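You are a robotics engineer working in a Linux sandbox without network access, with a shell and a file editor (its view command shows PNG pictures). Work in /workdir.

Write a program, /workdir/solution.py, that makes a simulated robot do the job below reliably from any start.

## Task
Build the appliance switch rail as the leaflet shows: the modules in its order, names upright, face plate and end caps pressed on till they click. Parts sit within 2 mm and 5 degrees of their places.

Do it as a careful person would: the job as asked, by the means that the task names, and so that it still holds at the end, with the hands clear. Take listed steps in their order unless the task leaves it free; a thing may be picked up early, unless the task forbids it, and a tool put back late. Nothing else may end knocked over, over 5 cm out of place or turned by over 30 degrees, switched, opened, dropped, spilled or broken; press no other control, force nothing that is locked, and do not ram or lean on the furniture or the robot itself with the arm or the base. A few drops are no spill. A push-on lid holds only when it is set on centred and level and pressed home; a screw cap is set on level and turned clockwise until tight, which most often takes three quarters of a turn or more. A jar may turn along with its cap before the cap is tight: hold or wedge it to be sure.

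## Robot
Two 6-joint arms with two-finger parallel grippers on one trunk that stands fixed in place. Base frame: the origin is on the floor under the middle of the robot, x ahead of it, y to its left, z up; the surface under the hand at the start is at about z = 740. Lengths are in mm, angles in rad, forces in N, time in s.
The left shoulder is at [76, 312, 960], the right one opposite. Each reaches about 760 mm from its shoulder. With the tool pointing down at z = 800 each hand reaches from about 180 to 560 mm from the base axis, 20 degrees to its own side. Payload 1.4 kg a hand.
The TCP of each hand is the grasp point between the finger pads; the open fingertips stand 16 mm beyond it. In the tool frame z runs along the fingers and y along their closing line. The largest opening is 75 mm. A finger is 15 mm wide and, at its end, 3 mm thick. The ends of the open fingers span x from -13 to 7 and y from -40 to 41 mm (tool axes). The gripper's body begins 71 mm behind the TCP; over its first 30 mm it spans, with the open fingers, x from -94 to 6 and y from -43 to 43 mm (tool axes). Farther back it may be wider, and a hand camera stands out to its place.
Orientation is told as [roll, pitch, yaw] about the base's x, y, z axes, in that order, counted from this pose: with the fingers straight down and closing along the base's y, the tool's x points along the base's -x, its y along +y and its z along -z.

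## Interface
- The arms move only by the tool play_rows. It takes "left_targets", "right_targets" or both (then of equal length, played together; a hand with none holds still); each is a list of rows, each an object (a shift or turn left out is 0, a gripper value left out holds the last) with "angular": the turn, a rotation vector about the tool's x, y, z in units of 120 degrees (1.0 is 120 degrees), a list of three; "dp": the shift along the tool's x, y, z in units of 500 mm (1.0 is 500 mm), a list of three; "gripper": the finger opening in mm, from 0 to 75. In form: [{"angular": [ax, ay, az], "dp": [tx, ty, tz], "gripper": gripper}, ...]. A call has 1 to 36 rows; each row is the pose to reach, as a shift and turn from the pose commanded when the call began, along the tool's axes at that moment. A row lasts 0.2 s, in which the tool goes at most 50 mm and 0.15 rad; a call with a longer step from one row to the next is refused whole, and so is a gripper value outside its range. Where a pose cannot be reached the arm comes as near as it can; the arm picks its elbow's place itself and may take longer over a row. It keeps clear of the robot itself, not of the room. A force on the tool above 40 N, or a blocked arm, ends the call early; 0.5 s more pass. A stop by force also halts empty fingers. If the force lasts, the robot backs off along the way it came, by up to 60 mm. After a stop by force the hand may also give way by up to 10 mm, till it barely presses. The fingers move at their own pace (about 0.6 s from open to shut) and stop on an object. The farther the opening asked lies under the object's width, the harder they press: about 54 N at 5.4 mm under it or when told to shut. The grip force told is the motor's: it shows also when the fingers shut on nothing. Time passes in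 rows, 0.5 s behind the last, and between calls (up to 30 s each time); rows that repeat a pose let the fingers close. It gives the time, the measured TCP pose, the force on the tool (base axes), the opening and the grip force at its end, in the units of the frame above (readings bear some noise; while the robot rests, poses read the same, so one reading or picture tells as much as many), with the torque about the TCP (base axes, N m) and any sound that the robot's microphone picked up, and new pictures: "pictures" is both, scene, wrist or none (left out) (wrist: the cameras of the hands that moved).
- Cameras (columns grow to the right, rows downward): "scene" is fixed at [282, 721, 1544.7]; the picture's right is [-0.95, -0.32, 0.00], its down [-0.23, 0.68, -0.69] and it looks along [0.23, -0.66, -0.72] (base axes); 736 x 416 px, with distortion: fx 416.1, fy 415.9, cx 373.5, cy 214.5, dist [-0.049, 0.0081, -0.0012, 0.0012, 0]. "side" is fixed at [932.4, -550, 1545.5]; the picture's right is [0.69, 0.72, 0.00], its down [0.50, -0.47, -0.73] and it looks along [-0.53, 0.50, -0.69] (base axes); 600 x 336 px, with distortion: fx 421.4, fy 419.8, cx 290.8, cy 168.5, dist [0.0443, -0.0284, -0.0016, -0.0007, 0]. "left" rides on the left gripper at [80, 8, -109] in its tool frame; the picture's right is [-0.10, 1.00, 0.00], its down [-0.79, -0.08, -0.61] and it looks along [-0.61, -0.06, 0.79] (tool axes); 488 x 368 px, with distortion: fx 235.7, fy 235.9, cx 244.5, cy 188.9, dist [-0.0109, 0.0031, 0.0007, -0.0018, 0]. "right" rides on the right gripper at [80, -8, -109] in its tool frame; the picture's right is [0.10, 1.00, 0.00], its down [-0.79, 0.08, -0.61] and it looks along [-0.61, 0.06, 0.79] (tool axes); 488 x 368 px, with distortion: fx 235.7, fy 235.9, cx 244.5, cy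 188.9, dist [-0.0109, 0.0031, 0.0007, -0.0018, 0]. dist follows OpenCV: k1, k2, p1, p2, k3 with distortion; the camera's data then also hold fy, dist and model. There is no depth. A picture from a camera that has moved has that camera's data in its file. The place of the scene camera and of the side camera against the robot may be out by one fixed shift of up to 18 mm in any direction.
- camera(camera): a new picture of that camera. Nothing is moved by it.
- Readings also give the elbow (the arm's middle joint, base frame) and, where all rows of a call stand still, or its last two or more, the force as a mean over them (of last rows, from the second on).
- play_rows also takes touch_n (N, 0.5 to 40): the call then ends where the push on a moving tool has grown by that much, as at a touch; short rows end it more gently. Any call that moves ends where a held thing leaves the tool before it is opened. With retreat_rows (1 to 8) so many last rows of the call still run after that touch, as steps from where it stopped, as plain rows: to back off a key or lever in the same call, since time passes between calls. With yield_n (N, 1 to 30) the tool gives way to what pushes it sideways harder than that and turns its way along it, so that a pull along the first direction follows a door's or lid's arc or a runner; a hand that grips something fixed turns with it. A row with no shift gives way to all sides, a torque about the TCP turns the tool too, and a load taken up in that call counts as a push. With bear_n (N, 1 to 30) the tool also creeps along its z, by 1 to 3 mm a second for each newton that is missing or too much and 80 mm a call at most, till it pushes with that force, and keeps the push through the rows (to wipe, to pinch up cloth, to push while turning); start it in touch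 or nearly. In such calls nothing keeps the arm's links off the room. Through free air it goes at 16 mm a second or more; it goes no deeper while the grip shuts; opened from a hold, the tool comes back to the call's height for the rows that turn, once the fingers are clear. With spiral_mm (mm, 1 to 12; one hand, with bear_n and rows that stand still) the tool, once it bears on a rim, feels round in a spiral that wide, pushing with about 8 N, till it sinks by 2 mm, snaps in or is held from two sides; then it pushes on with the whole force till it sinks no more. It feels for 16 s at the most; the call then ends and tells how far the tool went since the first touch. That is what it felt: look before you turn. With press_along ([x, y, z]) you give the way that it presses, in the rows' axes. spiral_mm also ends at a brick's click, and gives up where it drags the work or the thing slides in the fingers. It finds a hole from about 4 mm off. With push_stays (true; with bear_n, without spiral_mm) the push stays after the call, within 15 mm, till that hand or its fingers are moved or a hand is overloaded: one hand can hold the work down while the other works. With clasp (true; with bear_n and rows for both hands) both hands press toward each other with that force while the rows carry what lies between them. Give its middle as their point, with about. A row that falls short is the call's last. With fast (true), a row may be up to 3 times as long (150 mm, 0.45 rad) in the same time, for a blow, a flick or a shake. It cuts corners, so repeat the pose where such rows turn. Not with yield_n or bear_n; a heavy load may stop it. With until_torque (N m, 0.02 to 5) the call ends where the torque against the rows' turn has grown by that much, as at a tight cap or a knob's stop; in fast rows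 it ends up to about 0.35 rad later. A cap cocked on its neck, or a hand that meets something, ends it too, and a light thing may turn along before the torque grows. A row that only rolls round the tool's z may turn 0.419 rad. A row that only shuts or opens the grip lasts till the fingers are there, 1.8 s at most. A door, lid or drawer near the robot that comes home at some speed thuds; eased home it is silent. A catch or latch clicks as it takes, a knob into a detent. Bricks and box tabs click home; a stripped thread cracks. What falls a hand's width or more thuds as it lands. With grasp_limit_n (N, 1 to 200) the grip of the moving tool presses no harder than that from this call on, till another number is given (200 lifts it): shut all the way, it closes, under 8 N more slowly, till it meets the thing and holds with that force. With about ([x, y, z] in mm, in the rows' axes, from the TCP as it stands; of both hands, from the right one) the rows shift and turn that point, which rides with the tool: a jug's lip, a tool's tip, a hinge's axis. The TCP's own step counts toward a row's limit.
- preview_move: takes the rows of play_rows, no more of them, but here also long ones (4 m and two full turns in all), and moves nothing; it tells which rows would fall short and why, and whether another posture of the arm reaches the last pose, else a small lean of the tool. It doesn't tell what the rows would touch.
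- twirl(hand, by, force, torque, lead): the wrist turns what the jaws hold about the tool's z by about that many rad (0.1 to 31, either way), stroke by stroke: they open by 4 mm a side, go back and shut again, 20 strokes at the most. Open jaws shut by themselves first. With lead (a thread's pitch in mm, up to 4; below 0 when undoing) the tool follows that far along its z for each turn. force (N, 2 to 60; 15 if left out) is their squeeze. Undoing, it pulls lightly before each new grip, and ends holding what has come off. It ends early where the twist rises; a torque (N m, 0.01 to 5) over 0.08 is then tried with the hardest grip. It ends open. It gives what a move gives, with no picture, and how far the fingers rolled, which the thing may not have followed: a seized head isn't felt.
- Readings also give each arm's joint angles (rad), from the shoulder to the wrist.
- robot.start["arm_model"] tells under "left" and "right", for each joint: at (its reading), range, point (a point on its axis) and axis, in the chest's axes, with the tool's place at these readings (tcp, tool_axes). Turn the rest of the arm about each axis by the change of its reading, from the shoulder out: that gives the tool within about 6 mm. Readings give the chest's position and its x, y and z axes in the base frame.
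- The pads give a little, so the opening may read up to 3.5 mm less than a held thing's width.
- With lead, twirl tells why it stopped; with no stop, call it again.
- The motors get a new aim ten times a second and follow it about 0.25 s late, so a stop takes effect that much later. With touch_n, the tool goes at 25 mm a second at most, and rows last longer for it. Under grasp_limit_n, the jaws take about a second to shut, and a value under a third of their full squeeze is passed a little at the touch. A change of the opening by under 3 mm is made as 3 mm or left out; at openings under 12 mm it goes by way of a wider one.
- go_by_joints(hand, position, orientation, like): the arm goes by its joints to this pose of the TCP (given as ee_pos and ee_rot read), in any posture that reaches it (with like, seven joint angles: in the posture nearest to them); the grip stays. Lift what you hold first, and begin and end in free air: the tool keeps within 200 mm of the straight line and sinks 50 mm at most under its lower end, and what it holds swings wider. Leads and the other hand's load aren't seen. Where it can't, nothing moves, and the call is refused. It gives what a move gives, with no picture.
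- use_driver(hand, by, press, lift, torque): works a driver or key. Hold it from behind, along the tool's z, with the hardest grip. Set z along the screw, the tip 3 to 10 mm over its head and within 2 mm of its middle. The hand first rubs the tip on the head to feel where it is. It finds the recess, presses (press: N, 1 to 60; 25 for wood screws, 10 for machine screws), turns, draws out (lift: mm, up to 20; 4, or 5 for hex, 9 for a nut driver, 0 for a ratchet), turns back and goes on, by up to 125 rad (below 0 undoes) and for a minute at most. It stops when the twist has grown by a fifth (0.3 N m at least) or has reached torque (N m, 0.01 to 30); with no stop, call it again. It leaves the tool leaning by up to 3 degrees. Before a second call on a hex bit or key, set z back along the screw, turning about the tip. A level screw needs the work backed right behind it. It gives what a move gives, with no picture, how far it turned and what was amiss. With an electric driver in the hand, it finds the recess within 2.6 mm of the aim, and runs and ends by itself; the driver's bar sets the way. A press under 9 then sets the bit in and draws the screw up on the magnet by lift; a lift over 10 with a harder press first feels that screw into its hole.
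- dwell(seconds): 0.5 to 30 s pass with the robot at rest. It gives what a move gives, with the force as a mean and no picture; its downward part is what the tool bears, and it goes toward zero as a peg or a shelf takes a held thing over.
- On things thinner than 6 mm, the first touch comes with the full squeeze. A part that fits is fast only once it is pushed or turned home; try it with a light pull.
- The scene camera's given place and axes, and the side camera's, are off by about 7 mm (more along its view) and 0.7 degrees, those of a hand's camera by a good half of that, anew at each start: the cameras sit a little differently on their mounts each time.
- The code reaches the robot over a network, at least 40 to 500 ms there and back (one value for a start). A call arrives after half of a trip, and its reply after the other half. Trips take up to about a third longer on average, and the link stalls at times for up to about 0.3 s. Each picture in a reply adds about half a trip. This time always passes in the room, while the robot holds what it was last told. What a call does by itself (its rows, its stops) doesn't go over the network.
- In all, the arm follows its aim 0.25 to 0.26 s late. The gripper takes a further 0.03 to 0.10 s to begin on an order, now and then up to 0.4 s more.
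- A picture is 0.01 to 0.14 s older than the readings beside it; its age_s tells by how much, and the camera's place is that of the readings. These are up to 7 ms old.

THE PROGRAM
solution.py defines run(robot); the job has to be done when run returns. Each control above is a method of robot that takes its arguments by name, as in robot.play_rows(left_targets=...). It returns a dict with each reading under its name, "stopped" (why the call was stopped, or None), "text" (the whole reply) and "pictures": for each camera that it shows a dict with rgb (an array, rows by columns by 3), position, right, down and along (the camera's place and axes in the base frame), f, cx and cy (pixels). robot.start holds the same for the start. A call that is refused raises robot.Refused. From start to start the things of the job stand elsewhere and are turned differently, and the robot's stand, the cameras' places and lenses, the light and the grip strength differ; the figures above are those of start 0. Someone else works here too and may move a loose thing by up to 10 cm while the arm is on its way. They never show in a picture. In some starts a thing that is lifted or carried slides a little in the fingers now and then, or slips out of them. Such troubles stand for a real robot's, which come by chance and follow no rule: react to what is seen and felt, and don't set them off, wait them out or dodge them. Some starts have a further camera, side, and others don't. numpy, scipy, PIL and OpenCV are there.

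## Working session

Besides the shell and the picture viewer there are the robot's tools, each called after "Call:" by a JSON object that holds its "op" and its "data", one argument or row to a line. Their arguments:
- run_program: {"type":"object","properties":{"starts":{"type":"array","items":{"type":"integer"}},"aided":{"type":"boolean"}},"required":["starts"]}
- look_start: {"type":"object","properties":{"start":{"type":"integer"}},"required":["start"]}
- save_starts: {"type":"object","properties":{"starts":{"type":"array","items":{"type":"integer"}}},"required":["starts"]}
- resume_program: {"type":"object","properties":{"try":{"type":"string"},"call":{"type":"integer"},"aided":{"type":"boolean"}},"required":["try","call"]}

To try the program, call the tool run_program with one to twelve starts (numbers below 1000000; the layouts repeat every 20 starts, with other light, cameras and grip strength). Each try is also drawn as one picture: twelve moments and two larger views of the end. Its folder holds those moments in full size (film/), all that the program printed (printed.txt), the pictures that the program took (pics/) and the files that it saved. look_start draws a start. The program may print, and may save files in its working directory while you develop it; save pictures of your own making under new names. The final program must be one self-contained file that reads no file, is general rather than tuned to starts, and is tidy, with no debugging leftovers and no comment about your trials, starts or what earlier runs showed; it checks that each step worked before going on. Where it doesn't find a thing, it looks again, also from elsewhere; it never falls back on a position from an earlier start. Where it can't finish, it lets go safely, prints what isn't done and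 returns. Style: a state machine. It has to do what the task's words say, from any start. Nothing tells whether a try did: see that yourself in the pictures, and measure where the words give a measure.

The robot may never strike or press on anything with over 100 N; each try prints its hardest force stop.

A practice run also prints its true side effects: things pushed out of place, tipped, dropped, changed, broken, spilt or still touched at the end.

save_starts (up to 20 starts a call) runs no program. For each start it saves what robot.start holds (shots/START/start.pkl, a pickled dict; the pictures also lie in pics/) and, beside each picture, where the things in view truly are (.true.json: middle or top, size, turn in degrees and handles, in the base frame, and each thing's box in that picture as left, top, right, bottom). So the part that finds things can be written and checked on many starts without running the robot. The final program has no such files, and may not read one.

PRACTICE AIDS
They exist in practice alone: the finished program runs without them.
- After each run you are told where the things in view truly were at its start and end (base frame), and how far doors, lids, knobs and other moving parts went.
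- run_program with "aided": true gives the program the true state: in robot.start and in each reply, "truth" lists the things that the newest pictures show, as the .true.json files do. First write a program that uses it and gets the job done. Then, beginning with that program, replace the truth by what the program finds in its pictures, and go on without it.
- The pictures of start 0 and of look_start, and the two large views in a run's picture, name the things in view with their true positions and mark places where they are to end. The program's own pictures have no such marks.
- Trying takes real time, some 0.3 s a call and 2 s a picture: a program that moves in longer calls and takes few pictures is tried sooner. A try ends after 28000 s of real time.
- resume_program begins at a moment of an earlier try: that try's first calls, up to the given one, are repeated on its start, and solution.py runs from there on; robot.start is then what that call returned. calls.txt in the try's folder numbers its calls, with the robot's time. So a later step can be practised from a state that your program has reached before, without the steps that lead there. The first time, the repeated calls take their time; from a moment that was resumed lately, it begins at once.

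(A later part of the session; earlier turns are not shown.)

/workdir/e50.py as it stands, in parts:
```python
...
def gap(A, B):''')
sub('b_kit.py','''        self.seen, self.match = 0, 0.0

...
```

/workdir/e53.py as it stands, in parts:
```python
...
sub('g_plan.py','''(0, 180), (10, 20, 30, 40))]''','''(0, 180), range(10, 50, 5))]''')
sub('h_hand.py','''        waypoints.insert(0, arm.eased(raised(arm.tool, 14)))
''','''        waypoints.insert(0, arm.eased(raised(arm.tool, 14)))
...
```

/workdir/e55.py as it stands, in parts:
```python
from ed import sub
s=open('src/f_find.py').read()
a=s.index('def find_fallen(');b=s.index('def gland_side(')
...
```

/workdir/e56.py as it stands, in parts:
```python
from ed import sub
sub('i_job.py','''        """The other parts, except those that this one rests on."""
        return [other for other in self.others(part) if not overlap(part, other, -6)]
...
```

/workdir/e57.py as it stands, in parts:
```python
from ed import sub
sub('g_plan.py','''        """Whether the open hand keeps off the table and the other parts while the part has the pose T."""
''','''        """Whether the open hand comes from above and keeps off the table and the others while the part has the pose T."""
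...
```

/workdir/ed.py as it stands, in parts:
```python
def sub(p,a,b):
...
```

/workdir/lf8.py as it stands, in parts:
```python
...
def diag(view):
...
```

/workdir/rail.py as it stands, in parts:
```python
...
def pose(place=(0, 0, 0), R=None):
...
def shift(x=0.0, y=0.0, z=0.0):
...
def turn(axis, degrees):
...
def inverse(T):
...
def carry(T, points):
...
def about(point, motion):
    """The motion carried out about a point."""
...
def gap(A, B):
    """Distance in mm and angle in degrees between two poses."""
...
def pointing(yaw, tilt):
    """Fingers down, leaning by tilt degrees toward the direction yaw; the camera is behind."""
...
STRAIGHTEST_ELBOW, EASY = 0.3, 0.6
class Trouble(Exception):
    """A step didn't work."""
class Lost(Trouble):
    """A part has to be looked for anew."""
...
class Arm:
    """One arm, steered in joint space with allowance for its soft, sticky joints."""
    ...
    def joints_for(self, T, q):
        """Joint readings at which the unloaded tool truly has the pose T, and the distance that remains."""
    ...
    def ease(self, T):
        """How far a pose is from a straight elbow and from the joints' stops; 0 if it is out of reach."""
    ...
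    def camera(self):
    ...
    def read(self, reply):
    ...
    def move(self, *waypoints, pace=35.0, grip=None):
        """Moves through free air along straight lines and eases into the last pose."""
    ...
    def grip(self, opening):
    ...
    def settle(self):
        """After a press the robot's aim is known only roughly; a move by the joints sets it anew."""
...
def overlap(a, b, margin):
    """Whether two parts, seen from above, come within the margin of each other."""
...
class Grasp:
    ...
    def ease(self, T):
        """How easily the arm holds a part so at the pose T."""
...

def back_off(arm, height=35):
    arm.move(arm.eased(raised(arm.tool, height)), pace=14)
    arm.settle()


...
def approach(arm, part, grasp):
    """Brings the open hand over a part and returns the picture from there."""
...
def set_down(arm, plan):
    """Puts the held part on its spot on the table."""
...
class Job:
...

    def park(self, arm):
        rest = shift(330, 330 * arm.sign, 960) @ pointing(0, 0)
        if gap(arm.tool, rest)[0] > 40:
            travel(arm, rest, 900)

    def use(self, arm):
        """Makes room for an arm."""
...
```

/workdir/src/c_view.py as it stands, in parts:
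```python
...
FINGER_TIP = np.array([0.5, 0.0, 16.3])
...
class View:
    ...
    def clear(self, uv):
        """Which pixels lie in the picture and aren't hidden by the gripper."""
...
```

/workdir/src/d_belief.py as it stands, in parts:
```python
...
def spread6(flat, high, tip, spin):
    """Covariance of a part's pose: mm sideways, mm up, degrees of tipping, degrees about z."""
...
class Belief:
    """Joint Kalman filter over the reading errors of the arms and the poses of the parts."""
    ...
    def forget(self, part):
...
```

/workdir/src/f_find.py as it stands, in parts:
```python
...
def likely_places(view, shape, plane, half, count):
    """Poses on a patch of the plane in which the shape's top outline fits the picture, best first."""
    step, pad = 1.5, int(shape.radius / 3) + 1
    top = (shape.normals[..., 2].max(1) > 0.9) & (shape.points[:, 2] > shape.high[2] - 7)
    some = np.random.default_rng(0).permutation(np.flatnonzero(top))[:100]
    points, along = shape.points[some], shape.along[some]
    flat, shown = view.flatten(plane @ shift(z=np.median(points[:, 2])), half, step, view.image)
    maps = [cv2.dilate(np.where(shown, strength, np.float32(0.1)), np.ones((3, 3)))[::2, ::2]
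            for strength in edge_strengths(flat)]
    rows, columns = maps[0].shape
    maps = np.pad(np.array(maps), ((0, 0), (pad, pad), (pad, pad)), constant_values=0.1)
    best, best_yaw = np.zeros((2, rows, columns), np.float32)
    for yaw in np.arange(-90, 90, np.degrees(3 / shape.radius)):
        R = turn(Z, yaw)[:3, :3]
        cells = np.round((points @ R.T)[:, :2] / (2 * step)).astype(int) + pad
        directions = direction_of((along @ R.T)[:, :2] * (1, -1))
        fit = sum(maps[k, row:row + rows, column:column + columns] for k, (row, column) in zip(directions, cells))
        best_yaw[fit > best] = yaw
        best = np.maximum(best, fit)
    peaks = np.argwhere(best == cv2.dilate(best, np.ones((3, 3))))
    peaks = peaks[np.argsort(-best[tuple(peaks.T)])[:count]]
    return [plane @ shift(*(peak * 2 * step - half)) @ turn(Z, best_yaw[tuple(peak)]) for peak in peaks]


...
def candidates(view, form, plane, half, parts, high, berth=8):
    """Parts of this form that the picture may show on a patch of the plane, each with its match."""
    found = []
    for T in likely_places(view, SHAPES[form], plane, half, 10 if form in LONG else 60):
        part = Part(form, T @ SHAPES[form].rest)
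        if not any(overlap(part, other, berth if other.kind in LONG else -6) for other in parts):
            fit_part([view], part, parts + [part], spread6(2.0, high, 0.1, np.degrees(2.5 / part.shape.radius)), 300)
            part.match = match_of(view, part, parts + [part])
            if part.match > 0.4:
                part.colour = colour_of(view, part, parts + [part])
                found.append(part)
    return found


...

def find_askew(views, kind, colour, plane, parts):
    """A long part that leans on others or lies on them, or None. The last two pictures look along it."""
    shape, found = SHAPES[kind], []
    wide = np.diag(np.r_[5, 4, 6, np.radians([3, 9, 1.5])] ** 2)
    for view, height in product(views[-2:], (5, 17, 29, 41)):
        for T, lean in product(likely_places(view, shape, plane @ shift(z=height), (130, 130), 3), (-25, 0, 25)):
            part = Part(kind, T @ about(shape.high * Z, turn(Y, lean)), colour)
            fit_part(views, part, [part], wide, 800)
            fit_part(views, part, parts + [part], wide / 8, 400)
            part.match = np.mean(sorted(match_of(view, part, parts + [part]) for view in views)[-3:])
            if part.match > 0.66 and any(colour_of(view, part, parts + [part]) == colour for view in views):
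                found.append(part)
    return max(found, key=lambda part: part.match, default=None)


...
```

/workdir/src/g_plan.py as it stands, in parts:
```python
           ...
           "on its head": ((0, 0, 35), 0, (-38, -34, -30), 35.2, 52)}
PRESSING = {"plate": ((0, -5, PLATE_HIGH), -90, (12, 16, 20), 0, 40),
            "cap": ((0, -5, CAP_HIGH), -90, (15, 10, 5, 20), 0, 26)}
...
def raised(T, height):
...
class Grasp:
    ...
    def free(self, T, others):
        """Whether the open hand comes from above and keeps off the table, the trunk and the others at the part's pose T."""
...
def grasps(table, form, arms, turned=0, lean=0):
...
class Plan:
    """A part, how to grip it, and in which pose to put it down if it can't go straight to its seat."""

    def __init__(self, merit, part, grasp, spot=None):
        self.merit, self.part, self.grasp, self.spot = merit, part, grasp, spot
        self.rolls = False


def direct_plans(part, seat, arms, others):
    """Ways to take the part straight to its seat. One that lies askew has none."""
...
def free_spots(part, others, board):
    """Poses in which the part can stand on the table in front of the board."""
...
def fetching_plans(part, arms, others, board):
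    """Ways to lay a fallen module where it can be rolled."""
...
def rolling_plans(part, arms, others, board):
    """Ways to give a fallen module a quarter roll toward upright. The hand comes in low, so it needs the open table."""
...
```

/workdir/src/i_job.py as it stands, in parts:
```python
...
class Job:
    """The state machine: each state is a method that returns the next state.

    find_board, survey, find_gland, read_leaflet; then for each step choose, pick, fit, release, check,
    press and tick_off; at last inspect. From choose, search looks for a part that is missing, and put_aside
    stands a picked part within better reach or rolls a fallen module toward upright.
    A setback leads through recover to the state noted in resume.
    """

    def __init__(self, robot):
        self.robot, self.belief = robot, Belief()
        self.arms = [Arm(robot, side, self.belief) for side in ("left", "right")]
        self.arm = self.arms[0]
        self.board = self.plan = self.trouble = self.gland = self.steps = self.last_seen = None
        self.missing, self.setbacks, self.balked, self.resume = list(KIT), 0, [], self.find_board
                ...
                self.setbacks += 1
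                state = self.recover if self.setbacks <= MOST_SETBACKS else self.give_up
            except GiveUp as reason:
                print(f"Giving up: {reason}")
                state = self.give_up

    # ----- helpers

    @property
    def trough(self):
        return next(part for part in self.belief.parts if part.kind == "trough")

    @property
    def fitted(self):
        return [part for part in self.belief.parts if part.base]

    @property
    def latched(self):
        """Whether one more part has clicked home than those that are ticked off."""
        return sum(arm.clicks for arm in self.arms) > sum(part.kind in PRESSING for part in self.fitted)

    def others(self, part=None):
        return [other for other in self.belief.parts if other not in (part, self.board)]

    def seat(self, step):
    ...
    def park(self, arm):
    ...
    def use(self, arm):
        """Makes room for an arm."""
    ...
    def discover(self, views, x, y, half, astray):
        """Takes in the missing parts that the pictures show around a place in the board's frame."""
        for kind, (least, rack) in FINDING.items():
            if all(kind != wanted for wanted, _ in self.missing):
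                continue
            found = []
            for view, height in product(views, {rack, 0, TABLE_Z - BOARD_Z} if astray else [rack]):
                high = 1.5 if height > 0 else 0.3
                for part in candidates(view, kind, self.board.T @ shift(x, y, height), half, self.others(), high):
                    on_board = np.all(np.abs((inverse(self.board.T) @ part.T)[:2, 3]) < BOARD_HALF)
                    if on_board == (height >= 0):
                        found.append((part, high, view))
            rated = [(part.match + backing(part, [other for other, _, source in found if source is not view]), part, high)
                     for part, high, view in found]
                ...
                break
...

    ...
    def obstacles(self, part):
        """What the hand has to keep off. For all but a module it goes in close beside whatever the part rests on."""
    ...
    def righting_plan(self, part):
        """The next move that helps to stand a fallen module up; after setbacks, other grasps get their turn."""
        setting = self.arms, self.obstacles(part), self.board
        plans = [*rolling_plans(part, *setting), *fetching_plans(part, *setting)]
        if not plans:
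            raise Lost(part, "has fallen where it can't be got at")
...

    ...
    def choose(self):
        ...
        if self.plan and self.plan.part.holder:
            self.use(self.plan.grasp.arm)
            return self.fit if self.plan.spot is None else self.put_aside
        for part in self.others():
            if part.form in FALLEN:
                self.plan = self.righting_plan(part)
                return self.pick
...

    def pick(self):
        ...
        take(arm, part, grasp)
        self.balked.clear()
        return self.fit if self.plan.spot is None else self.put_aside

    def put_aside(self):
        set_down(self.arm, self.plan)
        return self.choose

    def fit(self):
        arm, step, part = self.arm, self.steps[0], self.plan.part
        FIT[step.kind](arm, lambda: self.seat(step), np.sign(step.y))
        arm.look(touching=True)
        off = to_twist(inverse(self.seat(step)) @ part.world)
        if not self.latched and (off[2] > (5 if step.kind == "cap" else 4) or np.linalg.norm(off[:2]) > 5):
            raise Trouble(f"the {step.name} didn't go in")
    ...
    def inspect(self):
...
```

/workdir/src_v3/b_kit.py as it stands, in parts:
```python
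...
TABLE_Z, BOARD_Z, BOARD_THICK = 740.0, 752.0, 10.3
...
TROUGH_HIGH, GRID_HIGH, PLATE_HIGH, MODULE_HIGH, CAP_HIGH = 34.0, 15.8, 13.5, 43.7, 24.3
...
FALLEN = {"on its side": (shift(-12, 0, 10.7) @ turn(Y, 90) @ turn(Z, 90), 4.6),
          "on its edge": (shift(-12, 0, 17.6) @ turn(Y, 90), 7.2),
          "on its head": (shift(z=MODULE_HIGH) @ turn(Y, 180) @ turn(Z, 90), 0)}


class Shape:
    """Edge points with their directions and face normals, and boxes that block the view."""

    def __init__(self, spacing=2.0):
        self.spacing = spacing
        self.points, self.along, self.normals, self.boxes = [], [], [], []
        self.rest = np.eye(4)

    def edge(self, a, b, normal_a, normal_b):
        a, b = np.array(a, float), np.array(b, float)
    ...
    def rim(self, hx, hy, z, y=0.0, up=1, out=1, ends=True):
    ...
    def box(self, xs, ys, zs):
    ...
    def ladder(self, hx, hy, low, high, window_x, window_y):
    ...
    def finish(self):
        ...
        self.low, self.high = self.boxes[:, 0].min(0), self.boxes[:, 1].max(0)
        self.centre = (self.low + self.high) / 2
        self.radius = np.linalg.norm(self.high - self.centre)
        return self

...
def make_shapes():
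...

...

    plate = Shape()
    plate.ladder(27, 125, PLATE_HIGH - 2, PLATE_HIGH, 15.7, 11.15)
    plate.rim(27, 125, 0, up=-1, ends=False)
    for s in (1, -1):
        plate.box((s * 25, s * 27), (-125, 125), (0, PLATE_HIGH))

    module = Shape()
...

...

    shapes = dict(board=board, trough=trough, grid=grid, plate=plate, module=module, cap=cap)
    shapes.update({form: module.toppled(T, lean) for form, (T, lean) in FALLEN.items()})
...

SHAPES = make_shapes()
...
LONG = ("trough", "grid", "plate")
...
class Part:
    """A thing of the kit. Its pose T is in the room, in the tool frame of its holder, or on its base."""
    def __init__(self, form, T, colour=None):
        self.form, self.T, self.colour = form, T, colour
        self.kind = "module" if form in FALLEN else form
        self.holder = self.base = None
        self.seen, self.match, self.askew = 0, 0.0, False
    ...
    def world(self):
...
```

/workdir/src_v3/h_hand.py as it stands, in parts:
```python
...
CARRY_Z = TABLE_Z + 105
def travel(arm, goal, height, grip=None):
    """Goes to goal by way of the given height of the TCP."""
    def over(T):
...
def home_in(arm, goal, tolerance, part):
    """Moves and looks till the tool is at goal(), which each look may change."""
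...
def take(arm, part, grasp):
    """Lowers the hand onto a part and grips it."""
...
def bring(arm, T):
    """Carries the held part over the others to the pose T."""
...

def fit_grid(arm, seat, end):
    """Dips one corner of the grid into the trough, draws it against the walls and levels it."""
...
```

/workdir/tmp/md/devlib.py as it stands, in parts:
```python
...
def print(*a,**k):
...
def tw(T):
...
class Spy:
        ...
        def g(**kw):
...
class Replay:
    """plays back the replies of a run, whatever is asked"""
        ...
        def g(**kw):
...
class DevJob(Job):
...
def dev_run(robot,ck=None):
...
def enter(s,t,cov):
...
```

View /workdir/tmp/m.jpg

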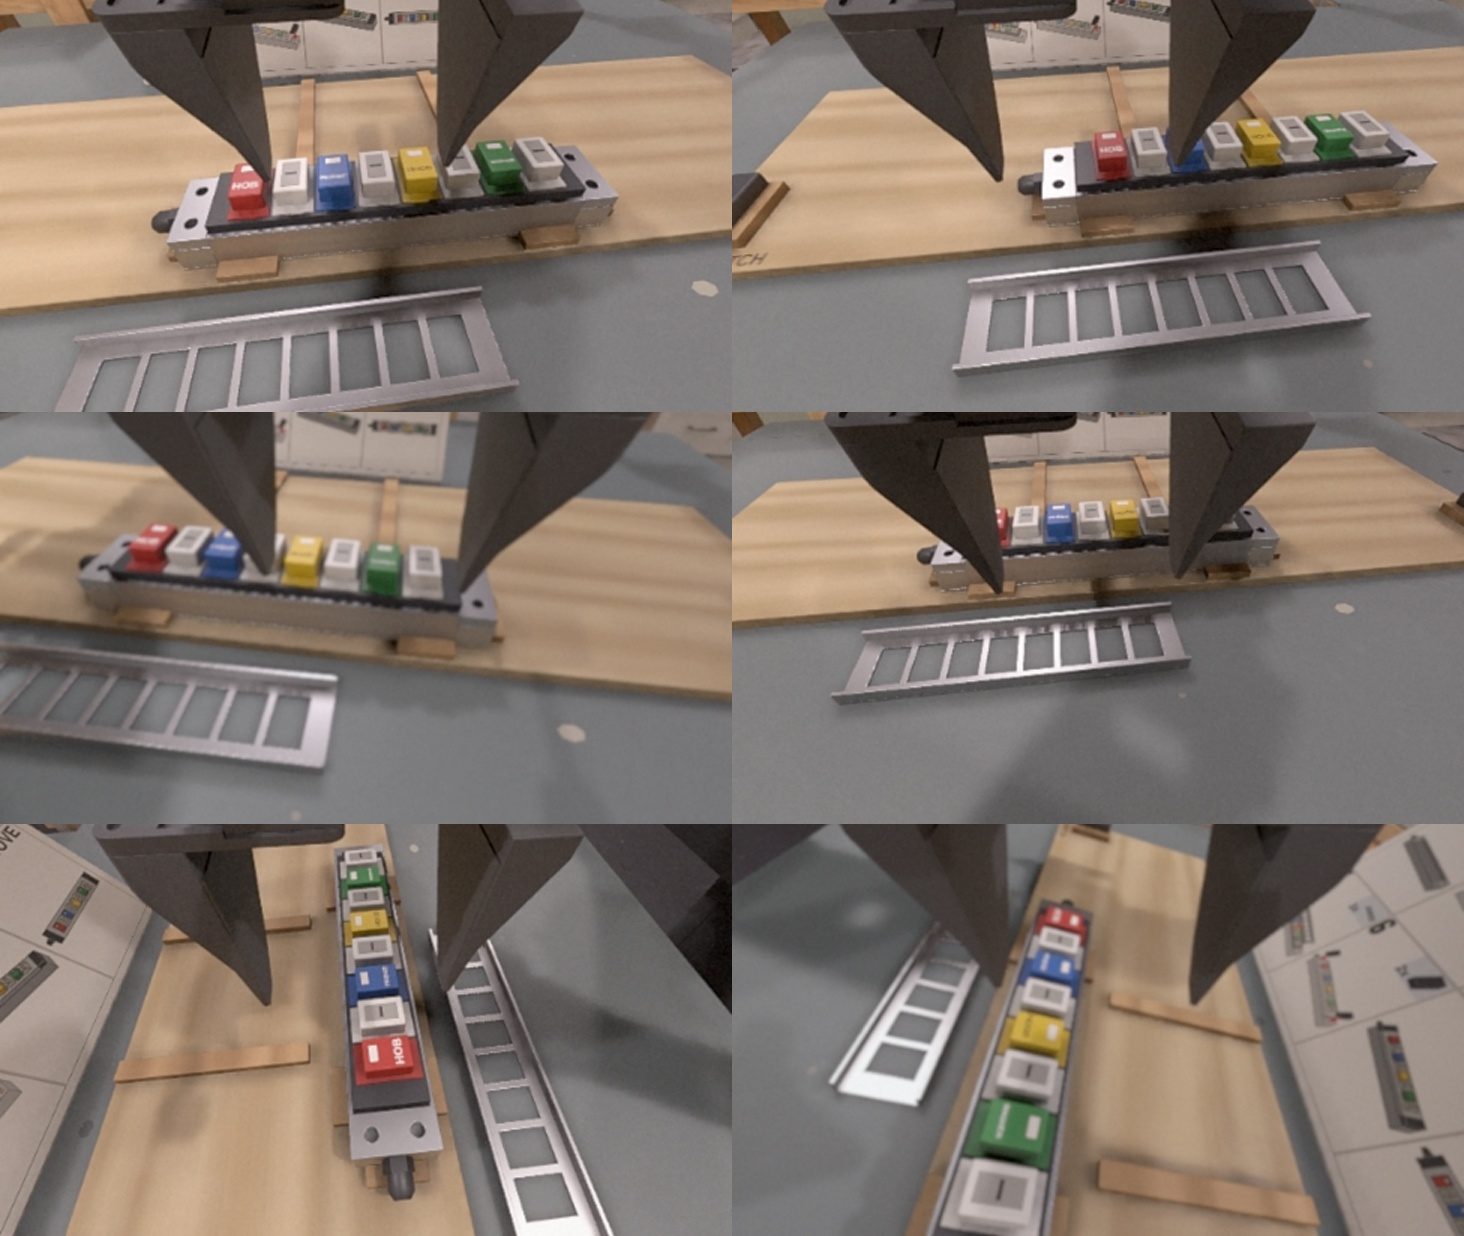

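```bash
cd /workdir; cat > ho1.py <<'E'
from devlib import *
rb=Replay('055_start5022');B=Belief();arms=[Arm(rb,s,B) for s in('left','right')]
np.set_printoptions(precision=2,suppress=True)
print(arms[0].limits,arms[1].limits)
L=arms[0]
def show(name,R):
    print(name)
    for x in (300,350,400,450):
        out=[]
        for z in (900,960,1020,1080):
            T=shift(x,0,z)@R@pose(-FINGER_TIP);q,miss=L.joints_for(T,L.zero)
            out.append(f'{L.ease(T):.2f} {q}' if miss<.5 else f'miss {miss:.0f}')
        print('  ',x,' | '.join(out))
for tau in (0,20):
    show(f'A tau{tau}',pointing(-90,90+tau))
show('A -70',pointing(90,-70));show('A -55',pointing(90,-55))
for tau in (10,20,30):
    show(f'B tau{tau}',turn(Z,tau)@turn(Y,90)@pointing(-90,90))
    show(f'B2 tau{tau}',turn(Z,tau)@turn(Y,-90)@pointing(-90,90))
E
python ho1.py
```

```text
[[-2.58 -1.54  0.03 -1.54  0.03 -2.06]
 [ 3.02  2.06  3.05  1.54  3.11  2.06]] [[-2.58 -1.54  0.03 -1.54  0.03 -2.06]
 [ 3.02  2.06  3.05  1.54  3.11  2.06]]
A tau0
   300 miss 6 | 1.18 [ 0.45  0.16  2.68 -1.27  0.45 -0.  ] | 1.78 [ 0.45 -0.09  2.58 -0.92  0.45 -0.  ] | 1.78 [ 0.45 -0.24  2.42 -0.61  0.45 -0.  ]
   350 0.28 [ 0.38  0.56  2.5  -1.49  0.38 -0.  ] | 1.40 [ 0.38  0.29  2.49 -1.21  0.38 -0.  ] | 1.50 [ 0.38  0.09  2.4  -0.92  0.38 -0.  ] | 1.50 [ 0.38 -0.05  2.26 -0.64  0.38 -0.  ]
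   400 0.78 [ 0.33  0.64  2.3  -1.37  0.33 -0.  ] | 1.29 [ 0.33  0.42  2.28 -1.13  0.33 -0.  ] | 1.29 [ 0.33  0.24  2.21 -0.88  0.33 -0.  ] | 1.29 [ 0.33  0.13  2.08 -0.64  0.33 -0.  ]
   450 1.13 [ 0.29  0.73  2.08 -1.24  0.29 -0.  ] | 1.13 [ 0.29  0.55  2.06 -1.04  0.29 -0.  ] | 1.13 [ 0.29  0.4   1.99 -0.82  0.29 -0.  ] | 1.13 [ 0.29  0.3   1.87 -0.6   0.29 -0.  ]
A tau20
   300 miss 74 | miss 58 | miss 40 | miss 23
   350 miss 69 | miss 56 | miss 42 | miss 26
   400 miss 63 | miss 53 | miss 41 | miss 27
   450 miss 58 | miss 49 | miss 38 | miss 26
A -70
   300 miss 38 | miss 38 | miss 38 | miss 38
   350 miss 31 | miss 31 | miss 31 | miss 31
   400 miss 24 | miss 24 | miss 24 | miss 24
   450 miss 19 | miss 19 | miss 19 | miss 19
A -55
   300 miss 30 | miss 30 | miss 30 | miss 30
   350 miss 20 | miss 20 | miss 20 | miss 20
   400 miss 13 | miss 13 | miss 13 | miss 13
   450 miss 6 | miss 6 | miss 6 | miss 6
B tau10
   300 miss 18 | miss 1 | 1.57 [ 0.42  0.12  2.62 -1.17  0.59  1.57] | 2.06 [ 0.42 -0.1   2.51 -0.84  0.59  1.57]
   350 miss 8 | 0.65 [ 0.36  0.5   2.47 -1.4   0.53  1.57] | 1.75 [ 0.36  0.26  2.43 -1.12  0.53  1.57] | 2.06 [ 0.36  0.08  2.34 -0.84  0.53  1.57]
   400 0.32 [ 0.31  0.83  2.23 -1.48  0.48  1.57] | 1.11 [ 0.31  0.6   2.26 -1.28  0.48  1.57] | 1.89 [ 0.31  0.4   2.23 -1.05  0.48  1.57] | 1.89 [ 0.31  0.24  2.14 -0.81  0.48  1.57]
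   450 0.92 [ 0.27  0.9   2.   -1.33  0.45  1.57] | 1.60 [ 0.27  0.7   2.03 -1.16  0.45  1.57] | 1.75 [ 0.27  0.53  2.   -0.96  0.45  1.57] | 1.75 [ 0.27  0.4   1.92 -0.75  0.45  1.57]
B2 tau10
   300 miss 34 | miss 9 | 0.81 [ 0.66 -0.14  2.88 -1.16  0.83 -1.57] | 1.40 [ 0.66 -0.42  2.73 -0.74  0.83 -1.57]
   350 miss 25 | miss 4 | 1.42 [ 0.54  0.03  2.72 -1.18  0.71 -1.57] | 1.91 [ 0.54 -0.21  2.6  -0.82  0.71 -1.57]
   400 miss 15 | 0.37 [ 0.45  0.45  2.59 -1.47  0.62 -1.57] | 1.63 [ 0.45  0.17  2.55 -1.15  0.62 -1.57] | 2.05 [ 0.45 -0.03  2.45 -0.85  0.62 -1.57]
   450 miss 5 | 0.82 [ 0.39  0.54  2.39 -1.36  0.56 -1.57] | 1.84 [ 0.39  0.31  2.36 -1.1   0.56 -1.57] | 2.05 [ 0.39  0.14  2.27 -0.83  0.56 -1.57]
B tau20
   300 miss 27 | miss 5 | 1.37 [ 0.48  0.02  2.74 -1.18  0.82  1.57] | 1.87 [ 0.48 -0.23  2.61 -0.81  0.82  1.57]
   350 miss 17 | 0.36 [ 0.4   0.45  2.6  -1.47  0.75  1.57] | 1.62 [ 0.4   0.17  2.56 -1.16  0.75  1.57] | 2.06 [ 0.4  -0.03  2.45 -0.85  0.75  1.57]
   400 miss 6 | 0.81 [ 0.34  0.53  2.39 -1.36  0.69  1.57] | 1.84 [ 0.34  0.31  2.36 -1.1   0.69  1.57] | 2.06 [ 0.34  0.14  2.27 -0.83  0.69  1.57]
   450 0.53 [ 0.3   0.85  2.15 -1.43  0.65  1.57] | 1.28 [ 0.3   0.63  2.18 -1.24  0.65  1.57] | 2.06 [ 0.3   0.44  2.15 -1.02  0.65  1.57] | 2.06 [ 0.3   0.3   2.06 -0.79  0.65  1.57]
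B2 tau20
   300 miss 39 | miss 11 | 0.65 [ 0.81 -0.2   2.92 -1.15  1.16 -1.57] | 1.28 [ 0.81 -0.48  2.76 -0.71  1.16 -1.57]
   350 miss 31 | miss 7 | 1.19 [ 0.66 -0.03  2.78 -1.18  1.01 -1.57] | 1.72 [ 0.66 -0.28  2.65 -0.8   1.01 -1.57]
   400 miss 22 | miss 1 | 1.57 [ 0.55  0.12  2.62 -1.17  0.9  -1.57] | 2.05 [ 0.55 -0.1   2.51 -0.84  0.9  -1.57]
   450 miss 11 | 0.63 [ 0.46  0.5   2.48 -1.4   0.81 -1.57] | 1.74 [ 0.46  0.25  2.44 -1.13  0.81 -1.57] | 2.05 [ 0.46  0.07  2.35 -0.84  0.81 -1.57]
B tau30
   300 miss 34 | miss 9 | 1.01 [ 0.57 -0.08  2.83 -1.17  1.09  1.57] | 1.56 [ 0.57 -0.34  2.69 -0.77  1.09  1.57]
   350 miss 25 | miss 3 | 1.55 [ 0.47  0.08  2.66 -1.17  0.99  1.57] | 2.06 [ 0.47 -0.14  2.55 -0.83  0.99  1.57]
   400 miss 14 | 0.54 [ 0.39  0.48  2.51 -1.43  0.92  1.57] | 1.70 [ 0.39  0.23  2.48 -1.14  0.92  1.57] | 2.06 [ 0.39  0.04  2.38 -0.85  0.92  1.57]
   450 miss 2 | 1.00 [ 0.34  0.57  2.31 -1.31  0.86  1.57] | 1.96 [ 0.34  0.36  2.28 -1.07  0.86  1.57] | 2.06 [ 0.34  0.2   2.19 -0.82  0.86  1.57]
B2 tau30
   300 miss 41 | miss 11 | 0.65 [ 0.98 -0.2   2.92 -1.15  1.5  -1.57] | 1.28 [ 0.98 -0.48  2.76 -0.71  1.5  -1.57]
   350 miss 35 | miss 8 | 1.11 [ 0.8  -0.05  2.8  -1.18  1.32 -1.57] | 1.65 [ 0.8  -0.31  2.67 -0.79  1.32 -1.57]
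   400 miss 26 | miss 3 | 1.55 [ 0.66  0.09  2.66 -1.17  1.19 -1.57] | 2.05 [ 0.66 -0.14  2.54 -0.83  1.19 -1.57]
   450 miss 16 | 0.51 [ 0.56  0.48  2.53 -1.43  1.09 -1.57] | 1.68 [ 0.56  0.22  2.49 -1.14  1.09 -1.57] | 2.05 [ 0.56  0.02  2.39 -0.85  1.09 -1.57]
```

```bash
cd /workdir && python - <<'E'
from ed import sub
# ---- kit
sub('b_kit.py','''          "on its head": (shift(z=MODULE_HIGH) @ turn(Y, 180) @ turn(Z, 90), 0)}
''','''          "on its head": (shift(z=MODULE_HIGH) @ turn(Y, 180) @ turn(Z, 90), 0)}
# A part's form is its kind, unless it has fallen over. The face plate may land with its skirts up.
OVERTURNED, OVERTURN = "overturned", shift(z=PLATE_HIGH) @ turn(X, 180)
KINDS = {OVERTURNED: "plate", **dict.fromkeys(FALLEN, "module")}
''')
sub('b_kit.py','''    """Edge points with their directions and face normals, and boxes that block the view."""

    def __init__(self, spacing=2.0):
        self.spacing = spacing
''','''    """Edge points with their directions and face normals, and boxes that block the view.

    It is searched for by the outline of its top, or else of a face at the given height.
    """

    def __init__(self, spacing=2.0, face=None):
        self.spacing, self.face = spacing, face
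''')
sub('b_kit.py','''        self.centre = (self.low + self.high) / 2
''','''        self.centre, self.face = (self.low + self.high) / 2, self.face or self.high[2]
''')
sub('b_kit.py','''    plate = Shape()
    plate.ladder(27, 125, PLATE_HIGH - 2, PLATE_HIGH, 15.7, 11.15)
    plate.rim(27, 125, 0, up=-1, ends=False)
    for s in (1, -1):
        plate.box((s * 25, s * 27), (-125, 125), (0, PLATE_HIGH))
''','''    plate, overturned = Shape(), Shape(face=2)
    plate.ladder(27, 125, PLATE_HIGH - 2, PLATE_HIGH, 15.7, 11.15)
    overturned.ladder(25, 125, 0, 2, 15.7, 11.15)
    overturned.rim(27, 125, PLATE_HIGH, ends=False)
    for shape in (plate, overturned):
        shape.rim(27, 125, 0, up=-1, ends=False)
        for s in (1, -1):
            shape.box((s * 25, s * 27), (-125, 125), (0, PLATE_HIGH))
''')
sub('b_kit.py','''plate=plate, module=module, cap=cap)''','''plate=plate, overturned=overturned, module=module, cap=cap)''')
sub('b_kit.py','''        self.kind = "module" if form in FALLEN else form
''','''        self.kind = KINDS.get(form, form)
''')
# ---- finding
sub('f_find.py','''(shape.points[:, 2] > shape.high[2] - 7)''','''(np.abs(shape.points[:, 2] - shape.face) < 7)''')
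sub('f_find.py','''10 if form in LONG else 60)''','''10 if KINDS.get(form, form) in LONG else 60)''')
sub('f_find.py','''def find_askew(views, kind, colour, plane, parts):
    """A long part that leans on others or lies on them, or None. The last two pictures look along it."""
    shape, found = SHAPES[kind], []
    wide = np.diag(np.r_[5, 4, 6, np.radians([3, 9, 1.5])] ** 2)
    for view, height in product(views[-2:], (5, 17, 29, 41)):
        for T, lean in product(likely_places(view, shape, plane @ shift(z=height), (130, 130), 3), (-25, 0, 25)):
            part = Part(kind, T @ about(shape.high * Z, turn(Y, lean)), colour)
''','''def flat_forms(kind):
    return [kind, OVERTURNED] if kind == "plate" else [kind]


def find_askew(views, kind, colour, plane, parts):
    """A long part that leans on others or lies on them, or None. The last two pictures look along it."""
    found, wide = [], np.diag(np.r_[5, 4, 6, np.radians([3, 9, 1.5])] ** 2)
    for form, view, height in product(flat_forms(kind), views[-2:], (5, 17, 29, 41)):
        shape = SHAPES[form]
        for T, lean in product(likely_places(view, shape, plane @ shift(z=height), (130, 130), 3), (-25, 0, 25)):
            part = Part(form, T @ about(shape.face * Z, turn(Y, lean)), colour)
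''')
# ---- plans
sub('g_plan.py','''PRESSING = {''','''PASSING = {OVERTURNED: ((0, -25, 4.5), -90, (20, 12, 27), 54, 70),
           "plate": ((0, 25, 5), -90, (20,), 54, 75)}
PRESSING = {''')
sub('g_plan.py','''    """A part, how to grip it, and in which pose to put it down if it can't go straight to its seat."""

    def __init__(self, merit, part, grasp, spot=None):
        self.merit, self.part, self.grasp, self.spot = merit, part, grasp, spot
''','''    """A part, how to grip it, and in which pose to put it down if it can't go straight to its seat.

    If the other hand is to take the part over, onward is that hand's plan.
    """

    def __init__(self, merit, part, grasp, spot=None, onward=None):
        self.merit, self.part, self.grasp, self.spot, self.onward = merit, part, grasp, spot, onward
''')
open('src/g_plan.py','a').write('''def meeting(arm):
    """The pose in which the face plate changes hands: on edge before the chest, its z toward this arm."""
    return pose((430, -arm.sign * PLATE_HIGH / 2, 1020), np.c_[-Z, -arm.sign * X, arm.sign * Y])


def turning_plans(part, arms, others, board):
    """Ways to pass an overturned face plate to the other hand, which then puts it down the right way up."""
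    for (giver, taker), spot in product(permutations(arms), free_spots(part, others, board)):
        for first, second in product(grasps(PASSING, OVERTURNED, [giver]), grasps(PASSING, "plate", [taker])):
            ease = min(first.ease(part.T), second.ease(spot))
            if ease > STRAIGHTEST_ELBOW and first.free(part.T, others) and second.free(spot, others):
                onward = Plan(ease, Part("plate", meeting(taker), part.colour), second, spot)
                yield Plan(ease - first.cost, part, first, part.T, onward)


''')
# ---- handling
sub('h_hand.py','''def fit_grid(arm, seat, end):''','''def withdraw(arm):
    """Opens the hand wide and draws it back along its fingers."""
    arm.grip(75)
    arm.move(arm.tool @ shift(z=-60), pace=14)
    arm.settle()


def take_over(giver, plan):
    """Lets the plan's hand grip, from the far side, the face plate that the giver holds out."""
    arm, part = plan.grasp.arm, plan.part
    part.T = giver.held.world @ OVERTURN
    arm.belief.enter(part, spread6(5, 5, 1.5, 1.5))
    try:
        arm.move(part.T @ plan.grasp.T @ shift(z=-70), grip=plan.grasp.opening)
        home_in(arm, lambda: part.T @ plan.grasp.T @ shift(z=-35), 3.0, part)
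        take(arm, part, plan.grasp)
    except Trouble as trouble:
        arm.belief.forget(part)
        withdraw(arm)
        raise Trouble(f"the {part.name} didn't change hands") from trouble
    arm.belief.forget(giver.held)
    giver.held = None


def fit_grid(arm, seat, end):''')
# ---- job
sub('i_job.py','''    press and tick_off; at last inspect. From choose, search looks for a part that is missing, and put_aside
    stands a picked part within better reach or rolls a fallen module toward upright.
''','''    press and tick_off; at last inspect. From choose, search looks for a part that is missing. From pick, put_aside
    stands the part within better reach or rolls a fallen module toward upright, and turn_over rights the face plate.
''')
sub('i_job.py','''            for view, height in product(views, {rack, 0, TABLE_Z - BOARD_Z} if astray else [rack]):
                high = 1.5 if height > 0 else 0.3
                for part in candidates(view, kind, self''','''            ways = product(flat_forms(kind), {rack, 0, TABLE_Z - BOARD_Z}) if astray else [(kind, rack)]
            for view, (form, height) in product(views, ways):
                high = 1.5 if height > 0 else 0.3
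                for part in candidates(view, form, self''')
sub('i_job.py','''        """The next move that helps to stand a fallen module up; after setbacks, other grasps get their turn."""
        setting = self.arms, self.obstacles(part), self.board
        plans = [*rolling_plans(part, *setting), *fetching_plans(part, *setting)]
''','''        """The next move that helps to right a fallen part; after setbacks, other grasps get their turn."""
        planners = [turning_plans] if part.form == OVERTURNED else [rolling_plans, fetching_plans]
        plans = [plan for planner in planners for plan in planner(part, self.arms, self.obstacles(part), self.board)]
''')
sub('i_job.py','''    def others(self, part=None):''','''    @property
    def deliver(self):
        """The state that deals with the part in the hand."""
        if self.plan.onward:
            return self.turn_over
        return self.fit if self.plan.spot is None else self.put_aside

    def others(self, part=None):''')
sub('i_job.py','''            self.use(self.plan.grasp.arm)
            return self.fit if self.plan.spot is None else self.put_aside
        for part in self.others():
            if part.form in FALLEN:
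''','''            self.use(self.plan.grasp.arm)
            return self.deliver
        for part in self.others():
            if part.form != part.kind:
''')
sub('i_job.py','''        self.balked.clear()
        return self.fit if self.plan.spot is None else self.put_aside
''','''        self.balked.clear()
        return self.deliver

    def turn_over(self):
        giver, onward = self.arm, self.plan.onward
        self.park(onward.grasp.arm)
        bring(giver, meeting(giver))
        take_over(giver, onward)
        self.plan = onward
        withdraw(giver)
        self.use(onward.grasp.arm)
        return self.put_aside
''')
E
tail -c 1500 src/g_plan.py | cat -A | grep -n '^\$$' | head; ./build.sh; sed -n 86,112p devlib.py
cat > ho2.py <<'E'
from devlib import *
rb=Replay('055_start5022');B=Belief();arms=[Arm(rb,s,B) for s in('left','right')]
np.set_printoptions(precision=2,suppress=True)
board=Part('board',shift(568,45,752))
def sim(arm,f):
    out=[]
    def follow(poses,forces=None,grip=None):
        q=arm.links;worst=0;jump=0;low=1e9;ease=9
        for T in poses:
            p=q;q,m=arm.joints_for(T,q);worst=max(worst,m);jump=max(jump,np.abs(q-p).max());ease=min(ease,np.abs(arm.limits-q).min())
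            if arm.held:low=min(low,carry(T@arm.held.T,arm.held.shape.points)[:,2].min()) if np.linalg.norm((T-poses[0])[:2,3])>15 and np.linalg.norm((T-poses[-1])[:2,3])>15 else low
        arm.links=q;arm.tool=T;out.append(f'n{len(poses)} miss {worst:.0f} jump {jump:.2f} lim {ease:.2f} low {low:.0f}')
    arm.follow=follow;f();return out[0]
def put(arm,T):arm.links=arm.joints_for(T,arm.zero)[0];arm.tool=T
for x,y,h in [(394,123,0),(390,215,0),(390,-125,0),(330,0,40),(330,0,-80),(300,200,85),(570,45,0),(560,200,-20),(400,380,-60)]:
    part=Part(OVERTURNED,shift(x,y,740 if x<440 else 752)@turn(Z,h),'pale')
    plans=list(turning_plans(part,arms,[],board))
    if not plans:print(x,y,h,'no plan');continue
    p=max(plans,key=lambda p:p.merit);g,t=p.grasp.arm,p.onward.grasp.arm
    put(g,part.T@p.grasp.T);part.T=inverse(p.grasp.T);part.holder=g;g.held=part
    print(x,y,h,g.side,round(p.merit,2),p.onward.spot[:3,3])
    print('   give',sim(g,lambda:travel(g,meeting(g)@inverse(part.T),CARRY_Z+g.tool[2,3]-part.world[2,3])),g.links)
    o=p.onward;o.part.T=part.world@OVERTURN;assert gap(o.part.T,meeting(t))[0]<1,gap(o.part.T,meeting(t))
    put(t,shift(330,330*t.sign,960)@pointing(0,0))
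    print('   come',sim(t,lambda:t.move(o.part.T@o.grasp.T@shift(z=-70),o.part.T@o.grasp.T)),t.links,gap(t.tool,g.tool))
    g.held=None;print('   away',sim(g,lambda:g.move(g.tool@shift(z=-60))),sim(g,lambda:travel(g,shift(330,330*g.sign,960)@pointing(0,0),900)))
    o.part.T=inverse(o.grasp.T);o.part.holder=t;t.held=o.part
    print('   down',sim(t,lambda:travel(t,raised(o.spot,15)@inverse(o.part.T),CARRY_Z+t.tool[2,3]-o.part.world[2,3])));t.held=None
E
python ho2.py
```

```text
2:$
3:$
11:$
12:$
16:$
17:$
26:$
27:$
class DevJob(Job):
    first='find_board'
    def find_board(s):
        return Job.find_board(s) if s.first=='find_board' else getattr(s,s.first)
def _wrap(name):
    f=getattr(Job,name)
    def g(s):
        rb=s.robot;t=time.process_time()
        if name=='choose' and rb.n:
            keep=[a.reply for a in s.arms];s.robot=None;s.resume=None
            for a in s.arms:a.robot=a.reply=None
            tr,s.trouble=s.trouble,None
            pickle.dump((rb.n,s),open(f'ck{rb.n:03d}.pkl','wb'));s.robot=rb;s.trouble=tr;s.resume=s.choose
            for a,k in zip(s.arms,keep):a.robot=rb;a.reply=k
        print(f'## {name} call {rb.n} t={rb.last.get("time_s")}', s.steps[0].name if s.steps else '')
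        if name=='recover':print('   TROUBLE',s.trouble)
        if name in('release','recover') and s.arm.held and s.steps:print('   off',tw(inverse(s.seat(s.steps[0]))@s.arm.held.world),'latched',s.latched,'open',s.arm.opening)
        r=f(s)
        if name=='choose' and r==s.pick:
            p=s.plan;print(f'   plan {p.part.name} {p.grasp.arm.side} merit {p.merit:.2f} cost {p.grasp.cost:.3f} at',tw(inverse(s.board.T)@p.part.T)+(568,45,752,0,0,0),'' if p.spot is None else tw(inverse(s.board.T)@p.spot)+(568,45,752,0,0,0),f'cpu {time.process_time()-t:.1f}')
        if name in('survey','search'):print('   missing',s.missing,'gland',s.gland,[(p.name,(tw(inverse(s.board.T)@p.T)+(568,45,752,0,0,0))[[0,1,2,5]].round().tolist(),round(float(p.match),2)) for p in s.others() if p not in s.fitted],f'cpu {time.process_time()-t:.1f}')
        return r
    g.__name__=name;return g
for _n in'survey search read_leaflet choose pick put_aside fit press release inspect recover give_up'.split():setattr(DevJob,_n,_wrap(_n))
def dev_run(robot,ck=None):
    if ck:
        n,job=pickle.load(open('/workdir/runs/'+ck,'rb'));robot=Spy(robot,n);job.robot=robot;job.first='choose'
394 123 0 left 0.85 [ 390. -125.  740.]
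   give n26 miss 0 jump 0.26 lim 0.37 low 841 [ 0.3   0.46  2.12 -1.01  0.65  1.57]
   come n21 miss 0 jump 0.44 lim 0.28 low 1000000000 [ 0.34  0.33  2.34 -1.09  0.69  1.57] (np.float64(56.812890732572484), np.float64(179.99999914622634))
   away n5 miss 0 jump 0.08 lim 0.47 low 1000000000 n18 miss 0 jump 0.40 lim 0.28 low 1000000000
   down n24 miss 0 jump 0.28 lim 0.36 low 832
390 215 0 left 0.85 [ 390. -125.  740.]
   give n26 miss 0 jump 0.31 lim 0.33 low 841 [ 0.3   0.46  2.12 -1.01  0.65  1.57]
   come n21 miss 0 jump 0.44 lim 0.28 low 1000000000 [ 0.34  0.33  2.34 -1.09  0.69  1.57] (np.float64(56.81289073257247), np.float64(179.99999914622634))
   away n5 miss 0 jump 0.08 lim 0.47 low 1000000000 n18 miss 0 jump 0.40 lim 0.28 low 1000000000
   down n24 miss 0 jump 0.28 lim 0.36 low 832
390 -125 0 right 0.85 [390. 215. 740.]
   give n26 miss 0 jump 0.26 lim 0.37 low 841 [ 0.3   0.46  2.12 -1.01  0.65  1.57]
   come n21 miss 0 jump 0.44 lim 0.28 low 1000000000 [ 0.34  0.32  2.34 -1.09  0.69  1.57] (np.float64(56.812890732572434), np.float64(180.0))
   away n5 miss 0 jump 0.08 lim 0.46 low 1000000000 n18 miss 0 jump 0.40 lim 0.28 low 1000000000
   down n24 miss 0 jump 0.34 lim 0.31 low 829
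330 0 40 left 0.85 [ 390. -125.  740.]
   give n23 miss 0 jump 0.20 lim 0.49 low 852 [ 0.3   0.46  2.12 -1.01  0.65  1.57]
   come n20 miss 0 jump 0.44 lim 0.28 low 1000000000 [ 0.34  0.33  2.34 -1.09  0.69  1.57] (np.float64(56.81289073257239), np.float64(179.99999914622634))
   away n5 miss 0 jump 0.08 lim 0.47 low 1000000000 n18 miss 0 jump 0.40 lim 0.28 low 1000000000
   down n24 miss 0 jump 0.28 lim 0.36 low 832
330 0 -80 right 0.85 [390. 215. 740.]
   give n21 miss 0 jump 0.23 lim 0.49 low 867 [ 0.3   0.46  2.12 -1.01  0.65  1.57]
   come n20 miss 0 jump 0.44 lim 0.28 low 1000000000 [ 0.34  0.32  2.34 -1.09  0.69  1.57] (np.float64(56.81289073257245), np.float64(180.0))
   away n5 miss 0 jump 0.08 lim 0.46 low 1000000000 n18 miss 0 jump 0.40 lim 0.28 low 1000000000
   down n24 miss 0 jump 0.34 lim 0.31 low 829
300 200 85 left 0.85 [ 390. -125.  740.]
   give n21 miss 0 jump 0.25 lim 0.49 low 853 [ 0.3   0.46  2.12 -1.01  0.65  1.57]
   come n21 miss 0 jump 0.44 lim 0.28 low 1000000000 [ 0.34  0.33  2.34 -1.09  0.69  1.57] (np.float64(56.81289073257245), np.float64(180.00000000000003))
   away n5 miss 0 jump 0.08 lim 0.47 low 1000000000 n18 miss 0 jump 0.40 lim 0.28 low 1000000000
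   down n24 miss 0 jump 0.28 lim 0.36 low 832
570 45 0 no plan
560 200 -20 left 0.82 [ 390. -125.  740.]
   give n28 miss 31 jump 0.49 lim 0.04 low 834 [ 0.28  0.53  2.   -0.97  0.49  1.57]
   come n21 miss 0 jump 0.44 lim 0.28 low 1000000000 [ 0.34  0.33  2.34 -1.09  0.69  1.57] (np.float64(59.02203466218406), np.float64(180.0))
   away n5 miss 0 jump 0.07 lim 0.32 low 1000000000 n17 miss 0 jump 0.54 lim 0.26 low 1000000000
   down n24 miss 0 jump 0.28 lim 0.36 low 832
400 380 -60 no plan
```

```bash
cd /workdir && python - <<'E'
from ed import sub
sub('h_hand.py','''def withdraw(arm):
    """Opens the hand wide and draws it back along its fingers."""
    arm.grip(75)
    arm.move(arm.tool @ shift(z=-60), pace=14)
    arm.settle()
''','''def withdraw(arm):
    """Opens the hand wide, draws it back along its fingers and parks it."""
    arm.grip(75)
    arm.move(arm.tool @ shift(z=-60), pace=14)
    arm.settle()
    park(arm)
''')
sub('h_hand.py','''def back_off(arm, height=35):''','''def park(arm):
    rest = shift(330, 330 * arm.sign, 960) @ pointing(0, 0)
    if gap(arm.tool, rest)[0] > 40:
        travel(arm, rest, 900)


def back_off(arm, height=35):''')
sub('i_job.py','''    def park(self, arm):
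        rest = shift(330, 330 * arm.sign, 960) @ pointing(0, 0)
        if gap(arm.tool, rest)[0] > 40:
            travel(arm, rest, 900)

''','')
sub('i_job.py','''        self.park(onward.grasp.arm)
''','')
s=open('src/i_job.py').read().replace('self.park(','park(');open('src/i_job.py','w').write(s)
E
./build.sh; grep -n "park" rail.py; sed -i "s/choose pick put_aside fit press/choose pick put_aside turn_over fit press/" devlib.py
cat > flip_solution.py <<'E'
"""practice only: turns the face plate upside down on purpose, then lets the job deal with it"""
import sys;sys.path.insert(0,'/workdir')
from devlib import *
class Enough(Exception):pass
def truth(job,tag):
    job.robot.camera(camera='scene')
    t=job.robot.truth.get('face plate');print('   TRUTH',tag,t and (t['centre'],t['yaw']+90,t['tilt']))
def flip(job,rng):
    part=next(p for p in job.others() if p.kind=='plate')
    for _ in range(200):
        spot=job.board.T@shift(rng.uniform(-260,-150),rng.uniform(-220,180),-12)@turn(Z,rng.choice([8,8,35])*rng.standard_normal())
        tmp=Part('plate',spot)
        if overlap(tmp,job.board,6) or any(overlap(tmp,o,15) for o in job.others(part)):continue
        ways=[(min(f.ease(part.T),s.ease(spot)),f,s) for g,t in permutations(job.arms) for f in grasps(PASSING,OVERTURNED,[g])[:1] for s in grasps(PASSING,'plate',[t])]
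        e,f,s=max(ways,key=lambda w:w[0])
        if e>.5 and s.free(spot,[]):break
    else:raise Enough
    g=job.use(f.arm);approach(g,part,f);take(g,part,f);bring(g,meeting(g))
    o=Plan(0,Part(OVERTURNED,meeting(s.arm),'pale'),s,spot);take_over(g,o);job.plan=o;withdraw(g);job.use(s.arm);set_down(s.arm,o)
    truth(job,'flipped');print('   believed',tw(inverse(job.board.T)@o.part.T)+(568,45,752,0,0,0),o.part.match)
    raise Lost(o.part,'was flipped on purpose')
def run(robot,when=12,times=2,stop=True):
    rng=np.random.default_rng(int(abs(robot.start['left_ee_pos'][0])*1000));S=dict(n=0)
    _c=DevJob.choose
    def choose(s):
        r=_c(s)
        if r==s.pick and len(s.steps)==when and s.plan.spot is None:
            if S['n']:truth(s,'righted')
            if S['n']<times:S['n']+=1;s.setbacks=0;flip(s,rng)
            elif stop:raise Enough
        return r
    DevJob.choose=choose
    try:dev_run(robot)
    except Enough:print('ENOUGH')
E
cp flip_solution.py solution.py
```

```text
1416:def park(arm):
1538:    """Opens the hand wide, draws it back along its fingers and parks it."""
1542:    park(arm)
1728:            park(self.arm)
1846:                    park(self.use(arm))
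2025:        park(self.arm)
2056:                park(arm)
```

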